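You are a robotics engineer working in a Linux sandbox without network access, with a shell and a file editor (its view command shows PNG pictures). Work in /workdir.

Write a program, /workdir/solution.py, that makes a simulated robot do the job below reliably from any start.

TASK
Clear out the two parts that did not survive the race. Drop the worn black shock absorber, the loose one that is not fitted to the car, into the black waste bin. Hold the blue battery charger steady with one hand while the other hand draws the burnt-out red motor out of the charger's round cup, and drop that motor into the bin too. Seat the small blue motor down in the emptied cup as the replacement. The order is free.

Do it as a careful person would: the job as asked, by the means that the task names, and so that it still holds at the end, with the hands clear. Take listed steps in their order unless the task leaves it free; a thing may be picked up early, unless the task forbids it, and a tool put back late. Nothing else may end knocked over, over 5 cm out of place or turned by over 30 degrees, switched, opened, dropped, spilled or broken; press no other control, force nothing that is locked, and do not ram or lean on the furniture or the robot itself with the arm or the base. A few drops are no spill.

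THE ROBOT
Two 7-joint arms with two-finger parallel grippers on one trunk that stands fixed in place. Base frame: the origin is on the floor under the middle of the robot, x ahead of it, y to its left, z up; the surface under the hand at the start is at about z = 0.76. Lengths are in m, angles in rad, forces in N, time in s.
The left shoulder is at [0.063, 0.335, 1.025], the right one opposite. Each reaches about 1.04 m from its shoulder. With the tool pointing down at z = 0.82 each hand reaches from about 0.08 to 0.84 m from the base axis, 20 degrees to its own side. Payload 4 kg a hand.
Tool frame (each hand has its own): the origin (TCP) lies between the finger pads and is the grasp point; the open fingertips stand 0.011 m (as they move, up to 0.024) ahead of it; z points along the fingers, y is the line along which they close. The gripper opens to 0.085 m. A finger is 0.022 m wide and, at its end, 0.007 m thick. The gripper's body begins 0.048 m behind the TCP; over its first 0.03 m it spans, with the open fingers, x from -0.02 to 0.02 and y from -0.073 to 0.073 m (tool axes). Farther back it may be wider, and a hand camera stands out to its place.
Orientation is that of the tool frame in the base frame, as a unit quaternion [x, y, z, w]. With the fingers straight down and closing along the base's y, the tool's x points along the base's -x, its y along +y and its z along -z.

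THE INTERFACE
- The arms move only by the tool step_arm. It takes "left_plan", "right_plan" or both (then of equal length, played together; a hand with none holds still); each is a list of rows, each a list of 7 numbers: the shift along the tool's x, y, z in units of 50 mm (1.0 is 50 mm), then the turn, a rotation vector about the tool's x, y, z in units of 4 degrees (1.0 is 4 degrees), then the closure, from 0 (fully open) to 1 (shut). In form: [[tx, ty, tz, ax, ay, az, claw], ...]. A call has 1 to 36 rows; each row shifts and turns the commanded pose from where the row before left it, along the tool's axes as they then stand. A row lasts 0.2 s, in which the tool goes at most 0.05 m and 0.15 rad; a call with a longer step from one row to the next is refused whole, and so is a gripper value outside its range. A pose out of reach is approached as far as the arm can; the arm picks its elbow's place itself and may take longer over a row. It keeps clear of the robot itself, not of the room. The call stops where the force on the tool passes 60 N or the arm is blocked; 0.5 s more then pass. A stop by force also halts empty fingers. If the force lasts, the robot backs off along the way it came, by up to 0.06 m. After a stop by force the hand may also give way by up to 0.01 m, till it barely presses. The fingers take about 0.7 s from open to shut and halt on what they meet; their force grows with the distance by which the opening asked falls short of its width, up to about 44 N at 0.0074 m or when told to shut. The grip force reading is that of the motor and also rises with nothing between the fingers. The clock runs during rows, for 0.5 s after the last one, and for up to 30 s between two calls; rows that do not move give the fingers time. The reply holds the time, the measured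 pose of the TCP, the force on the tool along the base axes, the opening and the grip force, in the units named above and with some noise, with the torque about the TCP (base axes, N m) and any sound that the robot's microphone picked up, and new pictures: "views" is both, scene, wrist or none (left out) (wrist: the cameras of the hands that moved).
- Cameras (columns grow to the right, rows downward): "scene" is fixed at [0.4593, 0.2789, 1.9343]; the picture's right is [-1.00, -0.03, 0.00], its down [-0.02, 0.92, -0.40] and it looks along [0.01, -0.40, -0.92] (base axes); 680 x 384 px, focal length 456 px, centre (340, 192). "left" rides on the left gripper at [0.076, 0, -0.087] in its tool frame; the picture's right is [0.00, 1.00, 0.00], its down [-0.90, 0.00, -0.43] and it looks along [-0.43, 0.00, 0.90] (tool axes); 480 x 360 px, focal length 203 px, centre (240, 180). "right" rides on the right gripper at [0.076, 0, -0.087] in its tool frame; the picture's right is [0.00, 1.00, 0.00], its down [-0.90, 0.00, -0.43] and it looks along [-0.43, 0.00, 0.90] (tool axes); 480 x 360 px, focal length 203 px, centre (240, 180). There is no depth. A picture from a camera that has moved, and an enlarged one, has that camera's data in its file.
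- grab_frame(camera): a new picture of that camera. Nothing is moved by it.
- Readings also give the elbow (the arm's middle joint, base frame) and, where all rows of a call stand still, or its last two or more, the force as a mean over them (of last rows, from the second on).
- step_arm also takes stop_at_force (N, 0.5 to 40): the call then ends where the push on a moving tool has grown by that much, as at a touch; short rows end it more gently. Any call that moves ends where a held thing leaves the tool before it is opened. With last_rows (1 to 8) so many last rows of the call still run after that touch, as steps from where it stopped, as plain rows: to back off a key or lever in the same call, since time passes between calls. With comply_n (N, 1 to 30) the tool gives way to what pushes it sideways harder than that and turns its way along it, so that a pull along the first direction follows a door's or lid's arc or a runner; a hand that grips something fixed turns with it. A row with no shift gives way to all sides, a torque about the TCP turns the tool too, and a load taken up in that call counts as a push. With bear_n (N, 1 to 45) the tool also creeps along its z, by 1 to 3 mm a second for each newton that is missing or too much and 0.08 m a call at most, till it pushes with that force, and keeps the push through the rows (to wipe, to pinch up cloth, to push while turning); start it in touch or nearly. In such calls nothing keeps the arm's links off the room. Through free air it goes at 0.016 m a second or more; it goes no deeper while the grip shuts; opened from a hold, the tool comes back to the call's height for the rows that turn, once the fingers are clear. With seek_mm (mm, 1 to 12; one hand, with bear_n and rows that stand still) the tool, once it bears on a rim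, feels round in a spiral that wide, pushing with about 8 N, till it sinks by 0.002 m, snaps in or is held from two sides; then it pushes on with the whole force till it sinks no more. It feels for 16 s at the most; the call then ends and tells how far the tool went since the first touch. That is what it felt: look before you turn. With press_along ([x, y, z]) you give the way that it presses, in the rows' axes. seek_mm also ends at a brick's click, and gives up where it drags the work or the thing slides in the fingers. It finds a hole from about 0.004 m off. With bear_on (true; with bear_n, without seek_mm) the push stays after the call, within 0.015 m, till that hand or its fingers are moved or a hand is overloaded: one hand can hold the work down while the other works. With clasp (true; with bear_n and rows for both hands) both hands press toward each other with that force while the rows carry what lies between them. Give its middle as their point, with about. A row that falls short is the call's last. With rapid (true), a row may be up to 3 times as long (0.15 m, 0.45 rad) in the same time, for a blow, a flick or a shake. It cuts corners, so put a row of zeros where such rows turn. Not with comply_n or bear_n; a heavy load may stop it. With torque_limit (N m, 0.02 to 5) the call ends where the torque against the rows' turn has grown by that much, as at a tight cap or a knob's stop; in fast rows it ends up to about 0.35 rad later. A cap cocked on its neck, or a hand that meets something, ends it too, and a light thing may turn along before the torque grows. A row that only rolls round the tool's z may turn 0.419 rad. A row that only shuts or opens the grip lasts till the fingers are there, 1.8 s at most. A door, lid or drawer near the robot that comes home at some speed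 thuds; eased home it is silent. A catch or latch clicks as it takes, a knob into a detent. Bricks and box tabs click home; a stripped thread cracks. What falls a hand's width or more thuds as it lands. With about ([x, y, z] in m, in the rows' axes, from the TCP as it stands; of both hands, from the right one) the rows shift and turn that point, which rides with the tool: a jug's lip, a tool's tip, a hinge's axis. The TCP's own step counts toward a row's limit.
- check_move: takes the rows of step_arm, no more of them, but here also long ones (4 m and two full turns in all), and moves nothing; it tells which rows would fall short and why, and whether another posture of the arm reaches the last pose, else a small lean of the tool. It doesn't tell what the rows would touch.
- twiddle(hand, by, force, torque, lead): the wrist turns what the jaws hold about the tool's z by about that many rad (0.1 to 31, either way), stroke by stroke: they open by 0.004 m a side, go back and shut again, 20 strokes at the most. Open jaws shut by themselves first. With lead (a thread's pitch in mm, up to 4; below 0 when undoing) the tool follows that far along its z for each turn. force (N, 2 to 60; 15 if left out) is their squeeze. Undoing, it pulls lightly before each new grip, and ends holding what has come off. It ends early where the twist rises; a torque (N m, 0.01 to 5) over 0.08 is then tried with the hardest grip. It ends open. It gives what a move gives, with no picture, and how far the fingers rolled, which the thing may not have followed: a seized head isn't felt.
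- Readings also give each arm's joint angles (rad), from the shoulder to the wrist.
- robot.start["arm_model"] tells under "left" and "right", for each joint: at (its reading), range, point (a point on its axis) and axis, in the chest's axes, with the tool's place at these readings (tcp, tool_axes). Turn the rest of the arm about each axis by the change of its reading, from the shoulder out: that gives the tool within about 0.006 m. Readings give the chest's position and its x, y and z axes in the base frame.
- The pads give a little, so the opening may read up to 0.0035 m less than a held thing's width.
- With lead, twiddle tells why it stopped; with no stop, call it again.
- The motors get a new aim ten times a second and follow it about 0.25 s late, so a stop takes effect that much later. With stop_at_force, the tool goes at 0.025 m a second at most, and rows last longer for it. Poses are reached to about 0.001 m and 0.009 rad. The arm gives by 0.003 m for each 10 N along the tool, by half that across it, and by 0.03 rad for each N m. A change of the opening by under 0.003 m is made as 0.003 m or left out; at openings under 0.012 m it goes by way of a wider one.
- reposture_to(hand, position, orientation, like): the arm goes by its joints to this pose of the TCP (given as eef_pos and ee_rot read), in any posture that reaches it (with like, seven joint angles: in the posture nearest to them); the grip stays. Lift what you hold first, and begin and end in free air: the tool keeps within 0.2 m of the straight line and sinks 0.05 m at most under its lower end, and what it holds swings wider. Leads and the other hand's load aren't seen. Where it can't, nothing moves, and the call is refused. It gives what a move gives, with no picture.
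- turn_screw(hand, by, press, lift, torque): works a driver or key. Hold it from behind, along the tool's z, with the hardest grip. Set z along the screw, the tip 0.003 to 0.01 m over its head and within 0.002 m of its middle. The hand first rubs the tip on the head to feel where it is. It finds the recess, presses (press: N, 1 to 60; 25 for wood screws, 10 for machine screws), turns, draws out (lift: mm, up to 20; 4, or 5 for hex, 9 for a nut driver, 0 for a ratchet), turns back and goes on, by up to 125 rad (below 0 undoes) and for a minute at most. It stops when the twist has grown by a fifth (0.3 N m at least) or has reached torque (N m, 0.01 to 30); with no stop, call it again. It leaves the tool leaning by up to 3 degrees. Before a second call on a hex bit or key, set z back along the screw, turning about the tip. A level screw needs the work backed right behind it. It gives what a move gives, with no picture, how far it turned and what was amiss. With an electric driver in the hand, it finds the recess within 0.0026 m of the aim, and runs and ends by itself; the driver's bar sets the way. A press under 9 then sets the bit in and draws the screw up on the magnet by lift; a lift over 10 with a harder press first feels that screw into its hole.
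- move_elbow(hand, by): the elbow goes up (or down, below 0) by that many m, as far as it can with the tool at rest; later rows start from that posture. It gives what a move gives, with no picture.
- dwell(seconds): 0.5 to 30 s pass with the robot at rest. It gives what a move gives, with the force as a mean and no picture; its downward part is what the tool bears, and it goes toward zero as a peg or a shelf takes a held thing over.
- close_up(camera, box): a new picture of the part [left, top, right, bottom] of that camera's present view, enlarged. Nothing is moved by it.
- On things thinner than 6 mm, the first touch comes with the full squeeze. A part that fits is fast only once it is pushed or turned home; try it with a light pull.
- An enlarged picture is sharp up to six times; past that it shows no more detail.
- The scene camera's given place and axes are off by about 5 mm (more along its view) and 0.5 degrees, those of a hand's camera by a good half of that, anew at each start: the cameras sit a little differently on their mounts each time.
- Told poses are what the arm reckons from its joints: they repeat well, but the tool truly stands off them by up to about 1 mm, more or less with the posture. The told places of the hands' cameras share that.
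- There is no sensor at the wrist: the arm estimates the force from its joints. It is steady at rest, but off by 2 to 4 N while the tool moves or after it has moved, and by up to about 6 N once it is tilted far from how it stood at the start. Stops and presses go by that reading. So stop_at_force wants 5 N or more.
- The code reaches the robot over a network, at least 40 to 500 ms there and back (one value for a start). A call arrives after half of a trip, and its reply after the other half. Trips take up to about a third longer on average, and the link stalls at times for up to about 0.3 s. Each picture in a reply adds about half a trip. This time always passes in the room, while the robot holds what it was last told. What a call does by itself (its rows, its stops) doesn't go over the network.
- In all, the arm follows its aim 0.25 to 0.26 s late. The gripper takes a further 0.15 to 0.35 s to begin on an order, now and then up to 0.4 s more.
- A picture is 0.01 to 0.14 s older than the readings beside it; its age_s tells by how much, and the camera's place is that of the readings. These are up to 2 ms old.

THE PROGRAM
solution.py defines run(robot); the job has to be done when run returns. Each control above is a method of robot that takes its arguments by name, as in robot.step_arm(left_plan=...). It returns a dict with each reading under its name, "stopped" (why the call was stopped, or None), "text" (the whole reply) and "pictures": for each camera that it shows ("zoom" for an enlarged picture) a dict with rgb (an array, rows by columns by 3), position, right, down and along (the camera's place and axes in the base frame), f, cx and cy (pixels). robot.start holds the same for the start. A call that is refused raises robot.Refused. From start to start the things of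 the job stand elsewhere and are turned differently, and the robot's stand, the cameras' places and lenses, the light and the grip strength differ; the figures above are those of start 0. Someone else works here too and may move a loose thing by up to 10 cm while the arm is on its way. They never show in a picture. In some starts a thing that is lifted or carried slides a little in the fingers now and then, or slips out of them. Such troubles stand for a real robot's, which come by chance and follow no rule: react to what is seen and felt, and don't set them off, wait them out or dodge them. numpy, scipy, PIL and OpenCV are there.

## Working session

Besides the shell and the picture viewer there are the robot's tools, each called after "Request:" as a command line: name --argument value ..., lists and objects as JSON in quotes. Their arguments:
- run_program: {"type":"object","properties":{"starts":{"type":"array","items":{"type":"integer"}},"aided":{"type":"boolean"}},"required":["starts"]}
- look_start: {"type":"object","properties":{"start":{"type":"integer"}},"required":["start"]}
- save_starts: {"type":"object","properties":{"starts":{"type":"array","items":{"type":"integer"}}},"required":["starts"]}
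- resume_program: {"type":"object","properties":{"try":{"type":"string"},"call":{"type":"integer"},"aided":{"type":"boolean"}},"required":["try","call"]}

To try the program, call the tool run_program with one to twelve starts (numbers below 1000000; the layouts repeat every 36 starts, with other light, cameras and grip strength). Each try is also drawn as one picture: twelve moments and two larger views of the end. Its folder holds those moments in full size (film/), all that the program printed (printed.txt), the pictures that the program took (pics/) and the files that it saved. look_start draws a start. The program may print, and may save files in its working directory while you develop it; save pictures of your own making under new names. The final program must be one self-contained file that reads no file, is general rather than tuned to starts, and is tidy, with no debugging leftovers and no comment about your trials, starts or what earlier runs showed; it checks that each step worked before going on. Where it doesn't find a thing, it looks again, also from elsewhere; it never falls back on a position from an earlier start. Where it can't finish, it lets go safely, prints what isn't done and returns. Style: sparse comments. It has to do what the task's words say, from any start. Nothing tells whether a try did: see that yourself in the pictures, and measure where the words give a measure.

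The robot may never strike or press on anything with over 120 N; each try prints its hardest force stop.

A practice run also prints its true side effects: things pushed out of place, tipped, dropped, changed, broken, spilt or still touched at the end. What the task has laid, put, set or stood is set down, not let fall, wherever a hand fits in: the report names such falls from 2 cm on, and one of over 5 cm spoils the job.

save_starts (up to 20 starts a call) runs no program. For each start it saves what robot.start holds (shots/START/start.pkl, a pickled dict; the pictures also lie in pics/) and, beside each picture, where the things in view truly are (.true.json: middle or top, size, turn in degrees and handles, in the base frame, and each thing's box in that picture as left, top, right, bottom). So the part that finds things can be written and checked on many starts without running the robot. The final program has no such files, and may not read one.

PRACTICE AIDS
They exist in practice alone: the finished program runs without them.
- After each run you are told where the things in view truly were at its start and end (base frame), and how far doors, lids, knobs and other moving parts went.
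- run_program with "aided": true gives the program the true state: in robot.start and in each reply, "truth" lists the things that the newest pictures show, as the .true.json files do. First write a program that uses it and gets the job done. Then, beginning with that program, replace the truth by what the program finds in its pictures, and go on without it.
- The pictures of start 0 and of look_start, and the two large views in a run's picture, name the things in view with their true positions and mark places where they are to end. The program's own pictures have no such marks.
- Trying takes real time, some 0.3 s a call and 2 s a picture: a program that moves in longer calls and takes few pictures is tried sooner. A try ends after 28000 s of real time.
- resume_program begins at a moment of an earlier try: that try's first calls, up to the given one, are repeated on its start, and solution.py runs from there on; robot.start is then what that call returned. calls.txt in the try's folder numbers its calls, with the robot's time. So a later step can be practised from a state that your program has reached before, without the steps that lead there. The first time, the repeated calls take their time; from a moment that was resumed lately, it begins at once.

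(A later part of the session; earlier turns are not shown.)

Request:
run_program --starts '[828000,834231,840462,846693,852924,859155,865386,871617,877848,884079,890310,896541]'

```text
start 828000: the program ran to its end; ended at 160 s after 93 calls; force stops 0; side effects: none; picture: runs/074_start828000/film.png
truly, at the start (base frame, m): shock absorber middle [0.834, -0.078, 0.781], turned -90.0 degrees; waste bin middle [0.415, -0.238, 0.895], turned -76.0 degrees; battery charger middle [0.609, 0.106, 0.79], turned -174.0 degrees; electric motor middle [0.552, 0.121, 0.829], turned -174.0 degrees; electric motor middle [0.864, 0.167, 0.8], turned -70.0 degrees; charger motor cup top [0.552, 0.121, 0.802], turned -174.0 degrees
truly, at the end (base frame, m): shock absorber middle [0.427, -0.186, 0.772], turned 30.0 degrees; waste bin middle [0.414, -0.238, 0.895], turned -76.0 degrees; battery charger middle [0.609, 0.106, 0.79], turned -174.0 degrees; electric motor middle [0.377, -0.271, 0.782], turned 85.0 degrees; electric motor middle [0.554, 0.122, 0.829], turned -65.0 degrees; charger motor cup top [0.552, 0.121, 0.802], turned -174.0 degrees; motor shaft middle [0.554, 0.122, 0.836], turned to 0.0 degrees (shut 0.0, open 360.0); charger mode dial middle [0.648, 0.165, 0.81], turned to 0.0 degrees (shut 0.0, open 120.0); charger start key middle [0.598, 0.16, 0.802], slid to -0.0 (shut 0.0, open 0.002); front right car wheel middle [0.656, -0.177, 0.793], turned to -0.0 degrees (shut 0.0, open 360.0); right steering hub middle [0.659, -0.193, 0.792], turned to -0.0 degrees (shut -18.0, open 18.0); upper washers drawer middle [0.93, 0.319, 1.008], slid to 0.0 (shut 0.0, open 0.125); front suspension arm middle [0.651, -0.212, 0.782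], turned to -0.0 degrees (shut 0.0, open 6.0); charger plug middle [0.626, -0.013, 0.781], turned -89.0 degrees; battery charger cord middle [0.539, -0.021, 0.789]; left steering hub middle [0.65, -0.311, 0.792], turned to -0.0 degrees (shut -18.0, open 18.0)
truly, parts that move: charger mode dial turns from 0 (shut) to 120 (open) degrees: 0 at the start, 0 to 0 on the way, 0 at the end; charger start key slides from 0 (shut) to 2 (open) mm: -0 at the start, -0 to -0 on the way, -0 at the end; motor shaft turns from 0 (shut) to 360 (open) degrees: -0 at the start, -0 to -0 on the way, 0 at the end; motor shaft turns from 0 (shut) to 360 (open) degrees: -0 at the start, -0 to -0 on the way, -0 at the end; motor shaft turns from 0 (shut) to 360 (open) degrees: -0 at the start, -0 to -0 on the way, -0 at the end; motor shaft turns from 0 (shut) to 360 (open) degrees: -0 at the start, -0 to -0 on the way, -0 at the end; motor shaft turns from 0 (shut) to 360 (open) degrees: -0 at the start, -0 to -0 on the way, -0 at the end; motor shaft turns from 0 (shut) to 360 (open) degrees: 0 at the start, 0 to 0 on the way, 0 at the end
Done: the shock absorber and the red motor are in the bin, and the blue motor is in the cup.

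start 834231: the program ran to its end; ended at 171 s after 101 calls; force stops 0; side effects: none; picture: runs/074_start834231/film.png
truly, at the start (base frame, m): shock absorber middle [0.834, -0.178, 0.781], turned -90.0 degrees; waste bin middle [0.277, -0.16, 0.895], turned 97.0 degrees; battery charger middle [0.579, 0.053, 0.79], turned -103.0 degrees; electric motor middle [0.545, 0.004, 0.829], turned -103.0 degrees; electric motor middle [0.811, 0.057, 0.8], turned -14.0 degrees; charger motor cup top [0.545, 0.004, 0.802], turned -103.0 degrees; charger mode dial middle [0.537, 0.109, 0.81], turned to 0.0 degrees (shut 0.0, open 120.0)
truly, at the end (base frame, m): waste bin middle [0.278, -0.16, 0.895], turned 97.0 degrees; battery charger middle [0.579, 0.053, 0.79], turned -103.0 degrees; electric motor middle [0.546, 0.005, 0.829], turned -9.0 degrees; charger motor cup top [0.545, 0.004, 0.802], turned -103.0 degrees; spray bottle trigger middle [0.835, -0.622, 0.985], turned to -0.0 degrees (shut 0.0, open 20.0); oil bottle cap middle [0.755, -0.63, 0.863], turned -90.0 degrees; motor shaft middle [0.546, 0.005, 0.836], turned to 0.0 degrees (shut 0.0, open 360.0); charger mode dial middle [0.537, 0.109, 0.81], turned to 0.0 degrees (shut 0.0, open 120.0); upper washers drawer middle [0.93, 0.219, 1.008], slid to 0.0 (shut 0.0, open 0.125); charger start key middle [0.524, 0.061, 0.802], slid to -0.0 (shut 0.0, open 0.002); front left car wheel middle [0.644, -0.426, 0.793], turned to -0.0 degrees (shut 0.0, open 360.0); upper wheel nuts drawer middle [0.93, 0.316, 1.008], slid to 0.0 (shut 0.0, open 0.125); measuring cup middle [0.67, -0.625, 0.79], turned -90.0 degrees; lower washers drawer middle [0.93, 0.219, 0.935], slid to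 0.0 (shut 0.0, open 0.125); shock oil bottle middle [0.755, -0.63, 0.814], turned -90.0 degrees; front suspension arm middle [0.645, -0.391, 0.782], turned to -0.0 degrees (shut 0.0, open 6.0)
truly, parts that move: charger mode dial turns from 0 (shut) to 120 (open) degrees: 0 at the start, 0 to 0 on the way, 0 at the end; motor shaft turns from 0 (shut) to 360 (open) degrees: 0 at the start, 0 to 1.4 on the way, 0 at the end; lower washers drawer slides from 0 (shut) to 125 (open) mm: 0 at the start, 0 to 0 on the way, 0 at the end; upper washers drawer slides from 0 (shut) to 125 (open) mm: 0 at the start, 0 to 0 on the way, 0 at the end; upper bearings drawer slides from 0 (shut) to 125 (open) mm: 0 at the start, 0 to 0 on the way, 0 at the end; lower bearings drawer slides from 0 (shut) to 125 (open) mm: 0 at the start, 0 to 0 on the way, 0 at the end; charger start key slides from 0 (shut) to 2 (open) mm: -0 at the start, -0 to -0 on the way, -0 at the end; motor shaft turns from 0 (shut) to 360 (open) degrees: -0 at the start, -0 to -0 on the way, -0 at the end
Done: the shock absorber and the red motor are in the bin, and the blue motor is in the cup.

start 840462: the program ran to its end; ended at 197 s after 111 calls; force stops 0; side effects: none; picture: runs/074_start840462/film.png
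truly, at the start (base frame, m): shock absorber middle [0.884, -0.128, 0.781], turned -90.0 degrees; waste bin middle [0.437, -0.133, 0.895], turned 53.0 degrees; battery charger middle [0.708, 0.027, 0.79], turned 95.0 degrees; electric motor middle [0.725, 0.084, 0.829], turned 95.0 degrees; electric motor middle [0.865, 0.17, 0.8], turned -91.0 degrees; charger motor cup top [0.725, 0.083, 0.802], turned 95.0 degrees
truly, at the end (base frame, m): shock absorber middle [0.43, -0.189, 0.772], turned 126.0 degrees; waste bin middle [0.436, -0.132, 0.895], turned 53.0 degrees; battery charger middle [0.708, 0.027, 0.79], turned 95.0 degrees; electric motor middle [0.381, -0.098, 0.792], turned 84.0 degrees; electric motor middle [0.727, 0.082, 0.829], turned -96.0 degrees; motor shaft middle [0.727, 0.082, 0.836], turned to 0.0 degrees (shut 0.0, open 360.0); battery charger cord middle [0.733, 0.034, 0.808]; charger start key middle [0.763, 0.037, 0.802], slid to -0.0 (shut 0.0, open 0.002)
truly, parts that move: charger mode dial turns from 0 (shut) to 120 (open) degrees: 0 at the start, 0 to 0 on the way, 0 at the end; charger start key slides from 0 (shut) to 2 (open) mm: -0 at the start, -0 to -0 on the way, -0 at the end; lower washers drawer slides from 0 (shut) to 125 (open) mm: 0 at the start, 0 to 0 on the way, 0 at the end; upper washers drawer slides from 0 (shut) to 125 (open) mm: 0 at the start, 0 to 0 on the way, 0 at the end; upper bearings drawer slides from 0 (shut) to 125 (open) mm: 0 at the start, 0 to 0 on the way, 0 at the end; lower bearings drawer slides from 0 (shut) to 125 (open) mm: 0 at the start, 0 to 0 on the way, 0 at the end; motor shaft turns from 0 (shut) to 360 (open) degrees: 0 at the start, 0 to 0.3 on the way, 0 at the end;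 motor shaft turns from 0 (shut) to 360 (open) degrees: -0 at the start, -0 to -0 on the way, -0 at the end
Done: the shock absorber and the red motor are in the bin, and the blue motor is in the cup.

start 846693: the program ran to its end; ended at 190 s after 101 calls; force stops 0; side effects: none; picture: runs/074_start846693/film.png
truly, at the start (base frame, m): shock absorber middle [0.884, -0.128, 0.781], turned -90.0 degrees; waste bin middle [0.378, -0.165, 0.895], turned 120.0 degrees; battery charger middle [0.643, -0.013, 0.79], turned -180.0 degrees; electric motor middle [0.588, 0.009, 0.829], turned -180.0 degrees; electric motor middle [0.932, 0.083, 0.8], turned -95.0 degrees; charger motor cup top [0.588, 0.009, 0.802], turned -180.0 degrees
truly, at the end (base frame, m): shock absorber middle [0.328, -0.16, 0.772], turned 11.0 degrees; waste bin middle [0.378, -0.164, 0.895], turned 120.0 degrees; battery charger middle [0.643, -0.013, 0.79], turned -180.0 degrees; electric motor middle [0.363, -0.114, 0.782], turned -170.0 degrees; electric motor middle [0.589, 0.008, 0.829], turned -99.0 degrees; motor shaft middle [0.589, 0.008, 0.836], turned to -0.0 degrees (shut 0.0, open 360.0); charger plug middle [0.607, -0.157, 0.781], turned -90.0 degrees; charger start key middle [0.638, 0.042, 0.802], slid to -0.0 (shut 0.0, open 0.002); charger mode dial middle [0.688, 0.041, 0.81], turned to 0.0 degrees (shut 0.0, open 120.0); battery charger cord middle [0.536, -0.135, 0.778]; front right car wheel middle [0.706, -0.227, 0.793], turned to -0.0 degrees (shut 0.0, open 360.0)
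truly, parts that move: charger mode dial turns from 0 (shut) to 120 (open) degrees: 0 at the start, 0 to 0 on the way, 0 at the end; charger start key slides from 0 (shut) to 2 (open) mm: -0 at the start, -0 to -0 on the way, -0 at the end; motor shaft turns from 0 (shut) to 360 (open) degrees: -0 at the start, -0.6 to -0 on the way, -0 at the end; front right car wheel turns from 0 (shut) to 360 (open) degrees: -0 at the start, -0 to -0 on the way, -0 at the end; front suspension arm turns from 0 (shut) to 6 (open) degrees: -0 at the start, -0 to -0 on the way, -0 at the end; right steering hub turns from -18 (shut) to 18 (open) degrees: -0 at the start, -0 to -0 on the way, -0 at the end; front suspension arm turns from 0 (shut) to 6 (open) degrees: -0 at the start, -0 to -0 on the way, -0 at the end; front suspension arm turns from 0 (shut) to 6 (open) degrees: -0 at the start, -0 to -0 on the way, -0 at the end
Done: the shock absorber and the red motor are in the bin, and the blue motor is in the cup.

start 852924: the program ran to its end; ended at 168 s after 97 calls; force stops 0; side effects: none; picture: runs/074_start852924/film.png
truly, at the start (base frame, m): shock absorber middle [0.834, -0.028, 0.781], turned -90.0 degrees; waste bin middle [0.331, -0.09, 0.895], turned -64.0 degrees; battery charger middle [0.615, 0.166, 0.79], turned -79.0 degrees; electric motor middle [0.604, 0.108, 0.829], turned -79.0 degrees; electric motor middle [0.877, 0.256, 0.8], turned -117.0 degrees; charger motor cup top [0.604, 0.108, 0.802], turned -79.0 degrees
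truly, at the end (base frame, m): shock absorber middle [0.279, -0.129, 0.772], turned -18.0 degrees; waste bin middle [0.331, -0.09, 0.895], turned -64.0 degrees; battery charger middle [0.615, 0.166, 0.79], turned -79.0 degrees; electric motor middle [0.361, -0.127, 0.782], turned -144.0 degrees; electric motor middle [0.604, 0.109, 0.829], turned -117.0 degrees; charger motor cup top [0.604, 0.108, 0.802], turned -79.0 degrees; motor shaft middle [0.604, 0.109, 0.836], turned to 0.0 degrees (shut 0.0, open 360.0); charger mode dial middle [0.553, 0.2, 0.81], turned to 0.0 degrees (shut 0.0, open 120.0); charger start key middle [0.562, 0.15, 0.802], slid to -0.0 (shut 0.0, open 0.002); battery charger cord middle [0.753, 0.126, 0.811]
truly, parts that move: motor shaft turns from 0 (shut) to 360 (open) degrees: -0 at the start, -0 to 2.9 on the way, 0 at the end; motor shaft turns from 0 (shut) to 360 (open) degrees: -0 at the start, -0 to -0 on the way, -0 at the end; motor shaft turns from 0 (shut) to 360 (open) degrees: -0 at the start, -0 to -0 on the way, -0 at the end; charger mode dial turns from 0 (shut) to 120 (open) degrees: 0 at the start, 0 to 0 on the way, 0 at the end; charger start key slides from 0 (shut) to 2 (open) mm: -0 at the start, -0 to -0 on the way, -0 at the end; lower washers drawer slides from 0 (shut) to 125 (open) mm: 0 at the start, 0 to 0 on the way, 0 at the end; upper bearings drawer slides from 0 (shut) to 125 (open) mm: 0 at the start, 0 to 0 on the way, 0 at the end; front right car wheel turns from 0 (shut) to 360 (open) degrees: -0 at the start, -0 to -0 on the way, -0 at the end
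Done: the shock absorber and the red motor are in the bin, and the blue motor is in the cup.

start 859155: the program ran to its end; ended at 218 s after 118 calls; force stops 0; side effects: none; picture: runs/074_start859155/film.png
truly, at the start (base frame, m): shock absorber middle [0.783, -0.101, 0.769], turned 3.0 degrees; waste bin middle [0.408, -0.281, 0.895], turned 65.0 degrees; battery charger middle [0.508, 0.066, 0.79], turned -38.0 degrees; electric motor middle [0.537, 0.014, 0.829], turned -38.0 degrees; electric motor middle [0.919, 0.164, 0.8], turned -56.0 degrees; charger motor cup top [0.537, 0.014, 0.802], turned -38.0 degrees; charger mode dial middle [0.439, 0.052, 0.81], turned to 0.0 degrees (shut 0.0, open 120.0)
truly, at the end (base frame, m): shock absorber middle [0.344, -0.314, 0.772], turned 145.0 degrees; waste bin middle [0.408, -0.281, 0.895], turned 65.0 degrees; battery charger middle [0.508, 0.066, 0.79], turned -38.0 degrees; electric motor middle [0.417, -0.311, 0.791], turned -119.0 degrees; electric motor middle [0.538, 0.016, 0.829], turned -45.0 degrees; charger motor cup top [0.537, 0.015, 0.802], turned -38.0 degrees; motor shaft middle [0.538, 0.016, 0.836], turned to -0.0 degrees (shut 0.0, open 360.0); front right car wheel middle [0.656, -0.177, 0.793], turned to -0.0 degrees (shut 0.0, open 360.0); charger mode dial middle [0.439, 0.052, 0.81], turned to 0.0 degrees (shut 0.0, open 120.0); front suspension arm middle [0.651, -0.212, 0.782], turned to -0.0 degrees (shut 0.0, open 6.0); charger start key middle [0.478, 0.02, 0.802], slid to -0.0 (shut 0.0, open 0.002); battery charger cord middle [0.701, 0.066, 0.79]; front suspension arm middle [0.645, -0.291, 0.782], turned to -0.0 degrees (shut 0.0, open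 6.0); front left car wheel middle [0.644, -0.326, 0.793], turned to -0.0 degrees (shut 0.0, open 360.0)
truly, parts that move: charger mode dial turns from 0 (shut) to 120 (open) degrees: 0 at the start, 0 to 0 on the way, 0 at the end; motor shaft turns from 0 (shut) to 360 (open) degrees: -0 at the start, -0 to -0 on the way, -0 at the end; charger start key slides from 0 (shut) to 2 (open) mm: -0 at the start, -0 to -0 on the way, -0 at the end; front right car wheel turns from 0 (shut) to 360 (open) degrees: -0 at the start, -0 to -0 on the way, -0 at the end; front suspension arm turns from 0 (shut) to 6 (open) degrees: -0 at the start, -0 to -0 on the way, -0 at the end; right steering hub turns from -18 (shut) to 18 (open) degrees: -0 at the start, -0 to -0 on the way, -0 at the end; front suspension arm turns from 0 (shut) to 6 (open) degrees: -0 at the start, -0 to -0 on the way, -0 at the end; front suspension arm turns from 0 (shut) to 6 (open) degrees: -0 at the start, -0 to -0 on the way, -0 at the end
Done: the shock absorber and the red motor are in the bin, and the blue motor is in the cup.

start 865386: the program ran to its end; ended at 233 s after 122 calls; force stops 0; side effects: none; picture: runs/074_start865386/film.png
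truly, at the start (base frame, m): shock absorber middle [0.834, -0.128, 0.781], turned -90.0 degrees; waste bin middle [0.358, -0.274, 0.895], turned -86.0 degrees; battery charger middle [0.563, 0.13, 0.79], turned 172.0 degrees; electric motor middle [0.512, 0.159, 0.829], turned 172.0 degrees; electric motor middle [0.865, 0.134, 0.8], turned 163.0 degrees; charger motor cup top [0.512, 0.159, 0.802], turned 172.0 degrees
truly, at the end (base frame, m): shock absorber middle [0.356, -0.305, 0.772], turned 87.0 degrees; waste bin middle [0.358, -0.274, 0.895], turned -86.0 degrees; battery charger middle [0.563, 0.13, 0.79], turned 172.0 degrees; electric motor middle [0.36, -0.221, 0.782], turned 179.0 degrees; electric motor middle [0.512, 0.16, 0.829], turned 169.0 degrees; charger motor cup top [0.512, 0.159, 0.802], turned 172.0 degrees; motor shaft middle [0.512, 0.16, 0.836], turned to 0.0 degrees (shut 0.0, open 360.0); charger mode dial middle [0.615, 0.177, 0.81], turned to 0.0 degrees (shut 0.0, open 120.0); charger start key middle [0.566, 0.185, 0.802], slid to -0.0 (shut 0.0, open 0.002); upper washers drawer middle [0.93, 0.269, 1.008], slid to 0.0 (shut 0.0, open 0.125); charger plug middle [0.516, -0.006, 0.781], turned -87.0 degrees; lower washers drawer middle [0.93, 0.269, 0.935], slid to 0.0 (shut 0.0, open 0.125); upper wheel nuts drawer middle [0.93, 0.366, 1.008], slid to 0.0 (shut 0.0, open 0.125)
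truly, parts that move: lower washers drawer slides from 0 (shut) to 125 (open) mm: 0 at the start, 0 to 0 on the way, 0 at the end; charger mode dial turns from 0 (shut) to 120 (open) degrees: 0 at the start, 0 to 0 on the way, 0 at the end; motor shaft turns from 0 (shut) to 360 (open) degrees: 0 at the start, -0.1 to 0 on the way, 0 at the end; upper wheel nuts drawer slides from 0 (shut) to 125 (open) mm: 0 at the start, 0 to 0 on the way, 0 at the end; upper washers drawer slides from 0 (shut) to 125 (open) mm: 0 at the start, 0 to 0 on the way, 0 at the end; drive pins drawer slides from 0 (shut) to 125 (open) mm: 0 at the start, 0 to 0 on the way, 0 at the end; front right car wheel turns from 0 (shut) to 360 (open) degrees: -0 at the start, -0 to -0 on the way, -0 at the end; charger start key slides from 0 (shut) to 2 (open) mm: -0 at the start, -0 to -0 on the way, -0 at the end
Done: the shock absorber and the red motor are in the bin, and the blue motor is in the cup.

start 871617: the program ran to its end; ended at 196 s after 111 calls; force stops 0; side effects: none; picture: runs/074_start871617/film.png
truly, at the start (base frame, m): shock absorber middle [0.834, 0.022, 0.781], turned -90.0 degrees; waste bin middle [0.359, -0.08, 0.895], turned -9.0 degrees; battery charger middle [0.635, 0.143, 0.79], turned -113.0 degrees; electric motor middle [0.593, 0.101, 0.829], turned -113.0 degrees; electric motor middle [0.859, 0.222, 0.8], turned 38.0 degrees; charger motor cup top [0.593, 0.101, 0.802], turned -113.0 degrees
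truly, at the end (base frame, m): shock absorber middle [0.334, -0.03, 0.772], turned -27.0 degrees; waste bin middle [0.359, -0.081, 0.895], turned -9.0 degrees; battery charger middle [0.635, 0.143, 0.79], turned -113.0 degrees; electric motor middle [0.381, -0.126, 0.782], turned -173.0 degrees; electric motor middle [0.594, 0.101, 0.829], turned 73.0 degrees; charger motor cup top [0.593, 0.101, 0.802], turned -113.0 degrees; motor shaft middle [0.594, 0.101, 0.836], turned to 0.0 degrees (shut 0.0, open 360.0); charger mode dial middle [0.603, 0.206, 0.81], turned to 0.0 degrees (shut 0.0, open 120.0); charger start key middle [0.583, 0.16, 0.802], slid to -0.0 (shut 0.0, open 0.002); battery charger cord middle [0.745, 0.085, 0.799]
truly, parts that move: charger mode dial turns from 0 (shut) to 120 (open) degrees: 0 at the start, 0 to 0 on the way, 0 at the end; charger start key slides from 0 (shut) to 2 (open) mm: -0 at the start, -0 to -0 on the way, -0 at the end; motor shaft turns from 0 (shut) to 360 (open) degrees: 0 at the start, 0 to 2.2 on the way, 0 at the end; motor shaft turns from 0 (shut) to 360 (open) degrees: 0 at the start, 0 to 0 on the way, 0 at the end; motor shaft turns from 0 (shut) to 360 (open) degrees: 0 at the start, 0 to 0 on the way, 0 at the end; front right car wheel turns from 0 (shut) to 360 (open) degrees: -0 at the start, -0 to -0 on the way, -0 at the end; front suspension arm turns from 0 (shut) to 6 (open) degrees: -0 at the start, -0 to -0 on the way, -0 at the end; front suspension arm turns from 0 (shut) to 6 (open) degrees: -0 at the start, -0 to -0 on the way, -0 at the end
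Done: the shock absorber and the red motor are in the bin, and the blue motor is in the cup.

start 877848: the program ran to its end; ended at 297 s after 175 calls; force stops 0; side effects: none; picture: runs/074_start877848/film.png
truly, at the start (base frame, m): shock absorber middle [0.834, -0.078, 0.781], turned -90.0 degrees; waste bin middle [0.34, -0.255, 0.895], turned 80.0 degrees; battery charger middle [0.45, 0.149, 0.79], turned -157.0 degrees; electric motor middle [0.391, 0.147, 0.829], turned -157.0 degrees; electric motor middle [0.789, 0.151, 0.8], turned -26.0 degrees; charger motor cup top [0.391, 0.147, 0.802], turned -157.0 degrees; charger start key middle [0.424, 0.197, 0.802], slid to -0.0 (shut 0.0, open 0.002); charger mode dial middle [0.47, 0.216, 0.81], turned to 0.0 degrees (shut 0.0, open 120.0)
truly, at the end (base frame, m): waste bin middle [0.34, -0.255, 0.895], turned 80.0 degrees; battery charger middle [0.45, 0.149, 0.79], turned -157.0 degrees; electric motor middle [0.392, 0.147, 0.829], turned 32.0 degrees; charger motor cup top [0.391, 0.147, 0.802], turned -157.0 degrees; spray bottle trigger middle [0.835, -0.522, 0.985], turned to -0.0 degrees (shut 0.0, open 20.0); oil bottle cap middle [0.755, -0.53, 0.863], turned -90.0 degrees; charger mode dial middle [0.47, 0.216, 0.81], turned to 0.0 degrees (shut 0.0, open 120.0); motor shaft middle [0.392, 0.147, 0.836], turned to -0.0 degrees (shut 0.0, open 360.0); measuring cup middle [0.67, -0.525, 0.79], turned -90.0 degrees; shock oil bottle middle [0.755, -0.53, 0.814], turned -90.0 degrees; upper washers drawer middle [0.93, 0.319, 1.008], slid to 0.0 (shut 0.0, open 0.125); battery pack middle [0.575, -0.56, 0.771], turned -87.0 degrees; charger start key middle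 [0.424, 0.197, 0.802], slid to -0.0 (shut 0.0, open 0.002); battery pack middle [0.505, -0.57, 0.771], turned -94.0 degrees; spray bottle middle [0.872, -0.522, 0.895], turned 0.0 degrees
truly, parts that move: charger start key slides from 0 (shut) to 2 (open) mm: -0 at the start, -0 to -0 on the way, -0 at the end; charger mode dial turns from 0 (shut) to 120 (open) degrees: 0 at the start, 0 to 0 on the way, 0 at the end; motor shaft turns from 0 (shut) to 360 (open) degrees: -0 at the start, -0 to -0 on the way, -0 at the end; front right car wheel turns from 0 (shut) to 360 (open) degrees: -0 at the start, -0 to -0 on the way, -0 at the end; motor shaft turns from 0 (shut) to 360 (open) degrees: -0 at the start, -0 to -0 on the way, -0 at the end; motor shaft turns from 0 (shut) to 360 (open) degrees: -0 at the start, -0 to -0 on the way, -0 at the end; front suspension arm turns from 0 (shut) to 6 (open) degrees: -0 at the start, -0 to -0 on the way, -0 at the end; spray bottle trigger turns from 0 (shut) to 20 (open) degrees: -0 at the start, -0 to -0 on the way, -0 at the end
Done: the shock absorber and the red motor are in the bin, and the blue motor is in the cup.

start 884079: the program ran to its end; ended at 215 s after 106 calls; force stops 0; side effects: none; picture: runs/074_start884079/film.png
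truly, at the start (base frame, m): shock absorber middle [0.884, -0.028, 0.781], turned -90.0 degrees; waste bin middle [0.431, -0.204, 0.895], turned -77.0 degrees; battery charger middle [0.701, 0.114, 0.79], turned 93.0 degrees; electric motor middle [0.719, 0.17, 0.829], turned 93.0 degrees; electric motor middle [0.992, 0.262, 0.8], turned 7.0 degrees; charger motor cup top [0.72, 0.17, 0.802], turned 93.0 degrees
truly, at the end (base frame, m): shock absorber middle [0.425, -0.219, 0.772], turned 146.0 degrees; waste bin middle [0.431, -0.204, 0.895], turned -77.0 degrees; battery charger middle [0.7, 0.114, 0.79], turned 93.0 degrees; electric motor middle [0.473, -0.169, 0.782], turned 161.0 degrees; electric motor middle [0.72, 0.171, 0.829], turned -1.0 degrees; charger motor cup top [0.72, 0.17, 0.802], turned 93.0 degrees; upper washers drawer middle [0.98, 0.369, 1.008], slid to 0.0 (shut 0.0, open 0.125); motor shaft middle [0.72, 0.171, 0.836], turned to 0.0 degrees (shut 0.0, open 360.0); upper wheel nuts drawer middle [0.98, 0.466, 1.008], slid to 0.0 (shut 0.0, open 0.125); sponge middle [0.64, 0.43, 0.776]; lower washers drawer middle [0.98, 0.369, 0.935], slid to 0.0 (shut 0.0, open 0.125); battery pack middle [0.718, 0.42, 0.771], turned -82.0 degrees; paint brush middle [0.55, 0.44, 0.768], turned -90.0 degrees
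truly, parts that move: charger mode dial turns from 0 (shut) to 120 (open) degrees: 0 at the start, 0 to 0 on the way, 0 at the end; front right car wheel turns from 0 (shut) to 360 (open) degrees: -0 at the start, -0 to -0 on the way, -0 at the end; charger start key slides from 0 (shut) to 2 (open) mm: -0 at the start, -0 to -0 on the way, -0 at the end; motor shaft turns from 0 (shut) to 360 (open) degrees: 0 at the start, 0 to 0 on the way, 0 at the end; front suspension arm turns from 0 (shut) to 6 (open) degrees: -0 at the start, -0 to -0 on the way, -0 at the end; front suspension arm turns from 0 (shut) to 6 (open) degrees: -0 at the start, -0 to -0 on the way, -0 at the end; front suspension arm turns from 0 (shut) to 6 (open) degrees: -0 at the start, -0 to -0 on the way, -0 at the end; upper washers drawer slides from 0 (shut) to 125 (open) mm: 0 at the start, 0 to 0 on the way, 0 at the end
Done: the shock absorber and the red motor are in the bin, and the blue motor is in the cup.

start 890310: the program ran to its end; ended at 125 s after 48 calls; force stops 0; side effects: none; picture: runs/074_start890310/film.png
truly, at the start (base frame, m): shock absorber middle [0.834, -0.078, 0.781], turned -90.0 degrees; waste bin middle [0.397, -0.27, 0.895], turned 154.0 degrees; battery charger middle [0.47, 0.085, 0.79], turned 131.0 degrees; electric motor middle [0.45, 0.141, 0.829], turned 131.0 degrees; electric motor middle [0.779, 0.108, 0.8], turned -148.0 degrees; charger motor cup top [0.45, 0.141, 0.802], turned 131.0 degrees
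truly, at the end (base frame, m): shock absorber middle [0.336, -0.278, 0.772], turned 147.0 degrees; waste bin middle [0.397, -0.27, 0.895], turned 154.0 degrees; battery charger middle [0.47, 0.085, 0.79], turned 131.0 degrees; electric motor middle [0.45, 0.141, 0.829], turned 131.0 degrees; electric motor middle [0.779, 0.108, 0.8], turned -148.0 degrees; charger motor cup top [0.45, 0.141, 0.802], turned 131.0 degrees; front right car wheel middle [0.656, -0.177, 0.793], turned to -0.0 degrees (shut 0.0, open 360.0); front suspension arm middle [0.651, -0.212, 0.782], turned to -0.0 degrees (shut 0.0, open 6.0); front suspension arm middle [0.645, -0.291, 0.782], turned to -0.0 degrees (shut 0.0, open 6.0); front left car wheel middle [0.644, -0.326, 0.793], turned to -0.0 degrees (shut 0.0, open 360.0)
truly, parts that move: motor shaft turns from 0 (shut) to 360 (open) degrees: -0 at the start, -0 to -0 on the way, -0 at the end; charger mode dial turns from 0 (shut) to 120 (open) degrees: 0 at the start, 0 to 0 on the way, 0 at the end; charger start key slides from 0 (shut) to 2 (open) mm: -0 at the start, -0 to -0 on the way, -0 at the end; motor shaft turns from 0 (shut) to 360 (open) degrees: 0 at the start, 0 to 0 on the way, 0 at the end; motor shaft turns from 0 (shut) to 360 (open) degrees: -0 at the start, -0 to -0 on the way, -0 at the end; front right car wheel turns from 0 (shut) to 360 (open) degrees: -0 at the start, -0 to -0 on the way, -0 at the end; front suspension arm turns from 0 (shut) to 6 (open) degrees: -0 at the start, -0 to -0 on the way, -0 at the end; rear right car wheel turns from 0 (shut) to 360 (open) degrees: -0 at the start, -0 to -0 on the way, -0 at the end
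Not done: the red motor is not in the bin (no hand can get at the charger).
Not done: the blue motor is not in the cup (the cup is not empty).

start 896541: the program ran to its end; ended at 197 s after 94 calls; force stops 0; side effects: none; picture: runs/074_start896541/film.png
truly, at the start (base frame, m): shock absorber middle [0.834, -0.028, 0.781], turned -90.0 degrees; waste bin middle [0.314, -0.182, 0.895], turned 78.0 degrees; battery charger middle [0.532, 0.23, 0.79], turned -179.0 degrees; electric motor middle [0.477, 0.251, 0.829], turned -179.0 degrees; electric motor middle [0.775, 0.134, 0.8], turned -98.0 degrees; charger motor cup top [0.477, 0.251, 0.802], turned -179.0 degrees
truly, at the end (base frame, m): shock absorber middle [0.298, -0.124, 0.772], turned -70.0 degrees; waste bin middle [0.314, -0.182, 0.895], turned 78.0 degrees; battery charger middle [0.532, 0.23, 0.79], turned -179.0 degrees; electric motor middle [0.342, -0.158, 0.791], turned 165.0 degrees; electric motor middle [0.478, 0.252, 0.829], turned -137.0 degrees; charger motor cup top [0.477, 0.251, 0.802], turned -179.0 degrees; spray bottle trigger middle [0.835, -0.472, 0.985], turned to -0.0 degrees (shut 0.0, open 20.0); oil bottle cap middle [0.755, -0.48, 0.863], turned -90.0 degrees; drive pins drawer middle [0.93, 0.563, 1.008], slid to 0.0 (shut 0.0, open 0.125); upper wheel nuts drawer middle [0.93, 0.466, 1.008], slid to 0.0 (shut 0.0, open 0.125); upper screws drawer middle [0.93, 0.66, 1.008], slid to 0.0 (shut 0.0, open 0.125); upper washers drawer middle [0.93, 0.369, 1.008], slid to 0.0 (shut 0.0, open 0.125); measuring cup middle [0.67, -0.475, 0.79], turned -90.0 degrees; battery pack middle [0.575, -0.51, 0.771], turned -87.0 degrees; shock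 oil bottle middle [0.755, -0.48, 0.814], turned -90.0 degrees; shocks drawer middle [0.93, 0.563, 0.935], slid to 0.0 (shut 0.0, open 0.125)
truly, parts that move: charger mode dial turns from 0 (shut) to 120 (open) degrees: 0 at the start, 0 to 0 on the way, 0 at the end; motor shaft turns from 0 (shut) to 360 (open) degrees: 0 at the start, 0 to 0 on the way, 0 at the end; charger start key slides from 0 (shut) to 2 (open) mm: -0 at the start, -0 to -0 on the way, -0 at the end; motor shaft turns from 0 (shut) to 360 (open) degrees: 0 at the start, 0 to 0 on the way, 0 at the end; motor shaft turns from 0 (shut) to 360 (open) degrees: 0 at the start, 0 to 0 on the way, 0 at the end; front right car wheel turns from 0 (shut) to 360 (open) degrees: -0 at the start, -0 to -0 on the way, -0 at the end; right steering hub turns from -18 (shut) to 18 (open) degrees: -0 at the start, -0 to -0 on the way, -0 at the end; front suspension arm turns from 0 (shut) to 6 (open) degrees: -0 at the start, -0 to -0 on the way, -0 at the end
Done: the shock absorber and the red motor are in the bin, and the blue motor is in the cup.
```

```bash
cd /workdir; cmp solution.py dev/clean.py && echo same; cd runs/074_start890310; cat calls.txt | tr '\n' ';'; ls pics | grep png | tr '\n' ' '; cd /workdir; sed -n 976,1200p solution.py; sed -n 1852,1920p solution.py
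```

```text
same
1 0.1 s grab_frame;2 0.5 s grab_frame;3 1.1 s grab_frame;4 7.6 s step_arm;5 15.7 s reposture_to;6 15.9 s grab_frame;7 16.4 s close_up;8 22.7 s step_arm;9 24.8 s reposture_to;10 27.7 s reposture_to;11 28.6 s step_arm;12 28.8 s grab_frame;13 29.1 s close_up;14 34.1 s reposture_to;15 38.0 s reposture_to;16 42.6 s reposture_to;17 43.5 s step_arm;18 43.7 s grab_frame;19 44.0 s close_up;20 50.4 s reposture_to;21 53.1 s reposture_to;22 54.0 s step_arm;23 54.2 s grab_frame;24 54.6 s close_up;25 65.3 s step_arm;26 69.0 s reposture_to;27 72.4 s reposture_to;28 73.4 s step_arm;29 73.5 s grab_frame;30 73.9 s close_up;31 77.3 s step_arm;32 77.6 s grab_frame;33 79.8 s step_arm;34 80.1 s grab_frame;35 82.5 s step_arm;36 84.7 s step_arm;37 86.6 s step_arm;38 86.8 s grab_frame;39 94.8 s step_arm;40 95.0 s grab_frame;41 97.9 s step_arm;42 99.4 s step_arm;43 100.6 s step_arm;44 102.5 s step_arm;45 102.7 s grab_frame;46 104.3 s step_arm;47 122.3 s reposture_to;48 125.3 s reposture_to;000_left.png 000_right.png 000_scene.png 001_scene.png 002_left.png 003_right.png 008_left.png 009_zoom.png 016_right.png 017_zoom.png 024_right.png 025_zoom.png 030_right.png 031_zoom.png 038_right.png 039_zoom.png 041_right.png 044_right.png 049_scene.png 052_right.png 058_right.png 
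    def zoom(self, camera, view, name, pose, load=True):
        """An enlarged view of the thing."""
        pixels = np.clip(np.vstack([outline[2] for outline in view.outlines(name, pose)]), 0, view.size)
        share = np.clip(np.max((np.ptp(pixels, axis=0) * 1.1 + 30) / view.size), 0.25, 1)
        corner = np.clip((pixels.min(0) + pixels.max(0) - share * view.size) / 2, 0, (1 - share) * view.size)
        frame = [int(v) for v in (*corner, *(corner + share * view.size))]
        return self.view(camera, self.pilot.call("close_up", camera=camera, box=frame)["pictures"]["zoom"], load)

    def orient(self):
        """Finds the bench, the bin and the charger, with the wrists turned anew for each further look."""
        pilot, views = self.pilot, []
        for roll in (0, 1.2, -2.4):
            for hand in HANDS if roll else ():
                pilot.glide(hand, [(pilot.aim[hand][0], pilot.aim[hand][1] @ turn(UP, roll))])
            views += [self.look(camera) for camera in ("scene", *HANDS)]
            (best, rough), (second, _) = overlay(views, "bench", TABLE_Z, 0.77, 0.01, np.radians(np.arange(0, 360, 5)), 2)
            yaws = yaw_of(rough) + np.radians(np.arange(-3, 4))
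            self.known["bench"] = overlay(views, "bench", TABLE_Z, 0.77, 0.004, yaws, 1)[0][1]
            for name in ("bin", "charger"):
                score, pose = self.candidates(views, name)[0]
                if score > self.SURE[name]:
                    self.known[name] = pose
            if best > 1.1 * second and len(self.known) == 3:
                break
        if best <= 1.1 * second or "bin" not in self.known:
            raise Trouble("the bench and the bin cannot be made out")
        for view in views:
            self.note_clutter(view)

    def may_lie(self, view, point):
        """Whether the view could show a loose thing here, rather than something of like colour on the bench."""
        xy, tall = local(self.known["bench"], point), [box(self.known["bench"], *part) for part in FIXTURES + CALIPER]
        line = point + UP * 0.01 + unit(view.eye - point) * np.arange(0.01, 0.25, 0.015)[:, None]
        return within(TABLE, xy, 0.02) and distance_to(tall, line).min() > -0.008

    def candidates(self, views, name):
        """Likenesses and poses of the thing in the pictures, the best first."""
        if name == "bin":
            poses = overlay(views, name, TABLE_Z, 0.98, 0.01, np.zeros(1))
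            return best_first(polish(views, name, pose, 0.02) for _, pose in poses)
        if name == "charger":
            poses = overlay(views, name, DECK_Z, DECK_Z, 0.005, np.radians(np.arange(0, 360, 10)), 4)
            return best_first(polish(views, name, pose, 0.008, 0.1) for _, pose in poses)
        found = []
        for view in views:
            for pixel in view.blobs(LOOKS[name][0][0], BOARD_Z):
                levels = [level for level in (TABLE_Z, BOARD_Z, DECK_Z) if self.may_lie(view, view.on_level(pixel, level + 0.01))]
                poses = [(view.on_level(pixel, level + height) - r @ middle_of(name), r)
                         for level in levels for r, height in rests(name, level)
                         if abs(self.ground(view.on_level(pixel, level + height)) - level) < 0.007]
                poses = best_first((likeness([view], name, pose), pose) for pose in poses)
                if poses and poses[0][0] > -0.15:
                    poses = best_first(polish([view], name, pose, 0.003, 0.15, (1,)) for _, pose in poses[:12])
                    found.append(best_first(polish([view], name, pose, 0.002, 0.08) for _, pose in poses[:3])[0])
        return best_first(found)

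    def settle(self, view, name, pose):
        """Fits the thing to the picture's edges, and then to the surface that it stands or lies on."""
        if name == "charger":
            base, rotation = view.fit(name, pose, [0.01, 0.01, 0.0015, 0, 0, 0.05])
            return np.r_[base[:2], DECK_Z], rotation
        free = view.fit(name, pose, [0.01, 0.01, 0.008, 0.15, 0.15, 0.15])
        middle, axis = free[0] + free[1] @ middle_of(name), free[1][:, 2]
        if axis[2] > 0.975:
            rotation, height, swing = np.eye(3), middle_of(name)[2], 0
        elif abs(axis[2]) < (0.35 if name == "shock" else 0.2):
            rotation, height, swing = pointing(unit(axis * [1, 1, 0])), SHOCK_RADIUS if name == "shock" else MOTOR_RADIUS, 0.1
        else:
            return free
        length = np.outer((-0.018, 0, 0.018), rotation[:, 2])
        around = middle + 0.005 * heading(np.arange(8) * np.pi / 4)
        levels = np.array([max(map(self.ground, place + length)) for place in around])
        misses = middle[2] + 0.002 - height - levels
        if np.abs(misses).min() > (0.006 + 0.02 * np.linalg.norm(view.eye - middle) if swing else 0.025):
            return free
        middle = view.on_level(view.project(middle), levels[np.argmin(np.abs(misses))] + height)
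        return view.fit(name, (middle - rotation @ middle_of(name), rotation), [0.005, 0.005, 0, 0, 0, swing], reach=0.003)

    def in_sight(self, view, name):
        pose = self.known[name]
        middle = pose[0] + pose[1] @ middle_of(name) * [1, 1, 0] + UP * 0.02
        line = middle + (view.eye - middle) * np.linspace(0.1, 1, 15)[:, None]
        return view.likeness(name, pose)[1] > 0.75 and distance_to(self.solids((name,)), line).min() > 0.01

    def forget(self, name):
        if name in self.known and name not in ("bin", "charger"):
            self.lost[name] = self.known.pop(name)[0]

    def detect(self, name, hand, view):
        """Looks for the thing in a hand's view, first where it was, and makes sure of it in an enlarged view."""
        def guesses():
            if name in self.known:
                yield self.near_known(view, name)
            yield from self.candidates([view], name)[:3]

        for score, pose in guesses():
            if score > 0.5 * self.SURE[name]:
                near = self.zoom(hand, view, name, pose)
                tries = [(0, pose)] + ([] if name == "charger" else self.candidates([near], name)[:1])
                fits = [(rough, self.settle(near, name, guess)) for rough, guess in tries]
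                fits = [(likeness([near], name, fit), rough, fit) for rough, fit in fits]
                score, pose = max(max(fit[:2]) for fit in fits), best_first(fits)[0][2]
            if score > self.SURE[name]:
                self.note(name, pose)
                return True
        return False

    def near_known(self, view, name):
        return polish([view], name, self.known[name], 0.004, 0.05)

    def has_moved(self, name, hand):
        view = self.look(hand)
        score, pose = self.near_known(view, name)
        return view.likeness(name, self.known[name])[1] > 0.4 and (
            score < 0.3 * self.SURE[name] or np.linalg.norm(pose[0] - self.known[name][0]) > 0.012)

    def review(self, view, but):
        """Takes note of what else the view shows: things that have moved, and clutter."""
        for name in [name for name in ("charger", "red", "blue", "shock") if name != but]:
            gone = name in self.known and self.in_sight(view, name) and self.near_known(view, name)[0] < 0.1
            if gone:
                self.forget(name)
            if gone or name in self.lost:
                score, pose = next(iter(self.candidates([view], name)), (0, None))
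                if score > self.SURE[name]:
                    self.note(name, pose)
                    self.glimpsed.add(name)
        self.note_clutter(view)

    def note_clutter(self, view):
        """Maps dark things on the open bench: thick ones like the charger's plug, and thin ones like its cord."""
        bench, light = self.known["bench"], view.colour.max(2)
        solids = [solid for name, pose in self.known.items() if name != "bench" for solid in SOLIDS[name](pose)]
        solids += [box(bench, *fixture[:4], max(fixture[4], 0.81)) for fixture in FIXTURES]
        free = cv2.erode(view.free, np.ones((9, 9)), borderValue=0)
        free[int(0.62 * len(free)):] *= view.eye[2] > 1.6
        pixels = view.project(self.CELLS)
        now = sample(light, pixels) < np.where(self.dark, 0.58, 0.48)
        news = (now != self.dark) & (sample(free, pixels) > 0.9) & (unit(view.eye - self.CELLS)[..., 2] > 0.72)
        news[news] = self.over_open_bench(view, self.CELLS[news], solids)
        self.dark[news] = now[news]
        spots = thinned(self.CELLS[cv2.erode(np.uint8(self.dark), disc(7)) > 0])
        shade = distance_to([box(bench, *FIXTURES[0])], spots) < 0.09  # the cabinet's shade is as dark
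        self.lumps = spots[(distance_to(solids, spots) > 0.015) & ~shade]
        if view.eye[2] < TABLE_Z + 0.48:
            self.note_cord(view, light, free, solids + [box(bench, *part) for part in CALIPER])

    def note_cord(self, view, light, free, solids):
        """The cord may arch high over the bench: it is wherever one view shows a thin dark line and none shows air."""
        size = 2 * int(view.f * 0.005 / max(view.eye[2] - 0.8, 0.1)) + 1
        contrast = light / cv2.morphologyEx(light, cv2.MORPH_CLOSE, disc(2 * size + 3)).clip(0.3)
        pixels = view.project(self.SPACE)
        light, contrast = (sample(cv2.erode(picture, disc(size)), pixels) for picture in (light, contrast))
        shown = sample(free, pixels) > 0.9
        self.air |= shown & (light > 0.55) & (contrast > 0.72)
        news = shown & (light < 0.48) & (contrast < 0.6) & ~self.air & ~self.line & (unit(view.eye - self.SPACE)[..., 2] > 0.6)
        self.line[news] = self.over_open_bench(view, self.SPACE[news], solids, 0.014)
        spots = self.SPACE[self.line & ~self.air]
        spots = spots[distance_to(solids, spots) > 0.012]
        self.cord, self.lying_cord = strands(spots), strands(spots[spots[:, 2] < 0.78])

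    def over_open_bench(self, view, points, solids, seam=0.0):
        """Whether the points are seen against bare bench, that far from the pit board's dark edge."""
        bench = self.known["bench"]
        feet = view.eye + (points - view.eye) * (view.eye[2] - 0.766) / (view.eye[2] - points[:, 2:])
        lines = feet[:, None] + (view.eye - feet)[:, None] * np.linspace(0, 1, 20)[:, None] ** 2
        xy = local(board_of(bench), feet)
        return (within(TABLE, local(bench, feet), -0.02) & ~within(PLATE, xy, 0.025)
                & (within(BOARD, xy, -seam) | ~within(BOARD, xy, seam)) & (distance_to(solids, lines).min(1) > 0.008))

    def inspect(self, name, hand):
        """Looks at the thing from where the hand is, and searches for it if it is not to be seen from there."""
        view = self.look(hand)
        if self.detect(name, hand, view):
            self.review(view, name)
        else:
            self.search(name)

    def search(self, name):
        """Looks over the bench from above, place by place, till the thing is seen."""
        self.forget(name)
        bench = self.known["bench"]
        places = placed(bench, [(-0.05, -0.05), (0.0, 0.1), (-0.3, 0.0), (-0.55, 0.05), (-0.3, 0.33), (-0.55, 0.35),
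                                (-0.18, -0.3), (-0.42, -0.25), (-0.62, -0.2), (-0.5, -0.5), (-0.15, -0.52)])
        hints, last = [], self.known[name][0] if name in self.known else self.lost.get(name)
        if last is not None:
            places = places[np.argsort(np.linalg.norm(places - last[:2], axis=1))]
            hints = [pose[0][:2] for score, pose in self.candidates([self.look("scene")], name)[:1] if score > 0.25]
            hints.append(last[:2])
        for place in (*hints, *places):
            hand = self.look_down_on(np.r_[place, BOARD_Z + 0.02])
            if hand:
                view = self.look(hand)
                if self.detect(name, hand, view):
                    self.review(view, name)
                    return
                self.note_clutter(view)
        raise Missing(f"the {NAMES[name]} is nowhere to be seen")

    def need(self, name):
        if name not in self.known:
            self.search(name)

    def look_down_on(self, point):
        """Brings a free hand's camera over the point, and tells which; None if neither gets there."""
        pilot, solids, found = self.pilot, self.solids(), []
        azimuth, tilt, roll, distance = grid(np.radians(np.arange(0, 360, 30)), np.radians([0, 15, 30, 45, 60]),
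                                             np.radians(np.arange(0, 360, 45)), [0.27, 0.35, 0.43])
        rotation = leaning(azimuth, tilt, roll)
        line = rotation @ unit(np.array([-0.2, 0, 1]))
        eye = point - line * distance[:, None]
        clear = distance_to(solids, point + (eye - point)[:, None] * np.linspace(0.3, 1, 8)[:, None]).min(1)
        merit = -5 * line[:, 2] - 5 * distance + 25 * np.minimum(clear, 0.04)
        for hand in [h for h in HANDS if h != pilot.busy and not len(pilot.load[h])]:
            q, index = pilot.arms[hand].postures(eye - rotation @ CAMERA, rotation, (0.0,))
            if len(q):
                good = (pilot.arms[hand].slack(q) > 0.2) & (pilot.clearance(hand, q, solids) > 0.03) & (clear[index] > 0)
                score = merit[index] - 0.3 * np.linalg.norm(q - pilot.joints(hand), axis=1)
                found += [(score[k], hand, q[k]) for k in np.flatnonzero(good)]
        for _, hand, q in best_first(found)[:30:10]:
            try:
                if pilot.claw[hand] < 1:
                    pilot.grip(hand, 0)
                pilot.travel(hand, q, solids + self.cord)
        if not sight.in_cup("blue"):
            raise Trouble("the blue motor is not down in the cup")

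    def cup_is_free(self):
        sight = self.sight
        place = sight.known["red"][0] if "red" in sight.known else sight.lost.get("red")
        return place is None or np.linalg.norm((place - sight.cup())[:2]) > 0.06

    def free_hands(self):
        """Sets down what is still held; failing that, lowers it till it touches something."""
        try:
            if self.held:
                self.put_down()
        except Trouble:
            if self.held:
                hand, name = self.hand, self.held
                self.pilot.shift(hand, -UP * 0.35, 0.02, stop_at_force=6)
                self.pilot.grip(hand, 0.06)
                self.let_go()
                self.sight.lost[name] = self.pilot.pose(hand)[0] * [1, 1, 0]
                self.pilot.shift(hand, UP * 0.1)

    def work(self, undone):
        """Does the steps in undone, which maps each to the reason why it is not done yet."""
        sight = self.sight
        sight.orient()
        sight.need("charger")
        with contextlib.suppress(Missing):
            sight.need("blue")  # so that the arms keep clear of it
        sight.note("red", upright(*sight.cup()))
        queue, setbacks, blocked = list(undone), dict.fromkeys(undone, 0.0), dict.fromkeys(undone, 0)
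        while queue:
            name = queue.pop(0)
            sight.trim = 0.002 * min(blocked[name], 3)
            try:
                if name != "blue":
                    self.discard(name)
                elif self.cup_is_free():
                    self.seat_blue()
                else:
                    raise Trouble("the cup is not empty")
                del undone[name]
            except Exception as trouble:
                undone[name] = str(trouble)
                self.free_hands()
                if isinstance(trouble, NoWay):
                    blocked[name] += 1
                    if not sight.in_cup(name):
                        sight.forget(name)
                setbacks[name] += {Upset: 0.5, Missing: 2}.get(type(trouble), 1)
                if setbacks[name] < 5:
                    queue.insert(0 if isinstance(trouble, Upset) else len(queue), name)


def run(robot):
    job = Job(robot)
    undone = dict.fromkeys(("red", "shock", "blue"), "it was not begun")
    try:
        job.work(undone)
        for hand in HANDS:
            if job.pilot.pose(hand)[0][2] < 1.15:
                job.pilot.park(hand, job.sight.solids())
    except Exception as trouble:
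        print(f"Stopped: {trouble}.")
    for name, reason in undone.items():
        print(f"Not done: the {NAMES[name]} is not in the {'cup' if name == 'blue' else 'bin'} ({reason}).")
    if not undone:
        print("Done: the shock absorber and the red motor are in the bin, and the blue motor is in the cup.")
```

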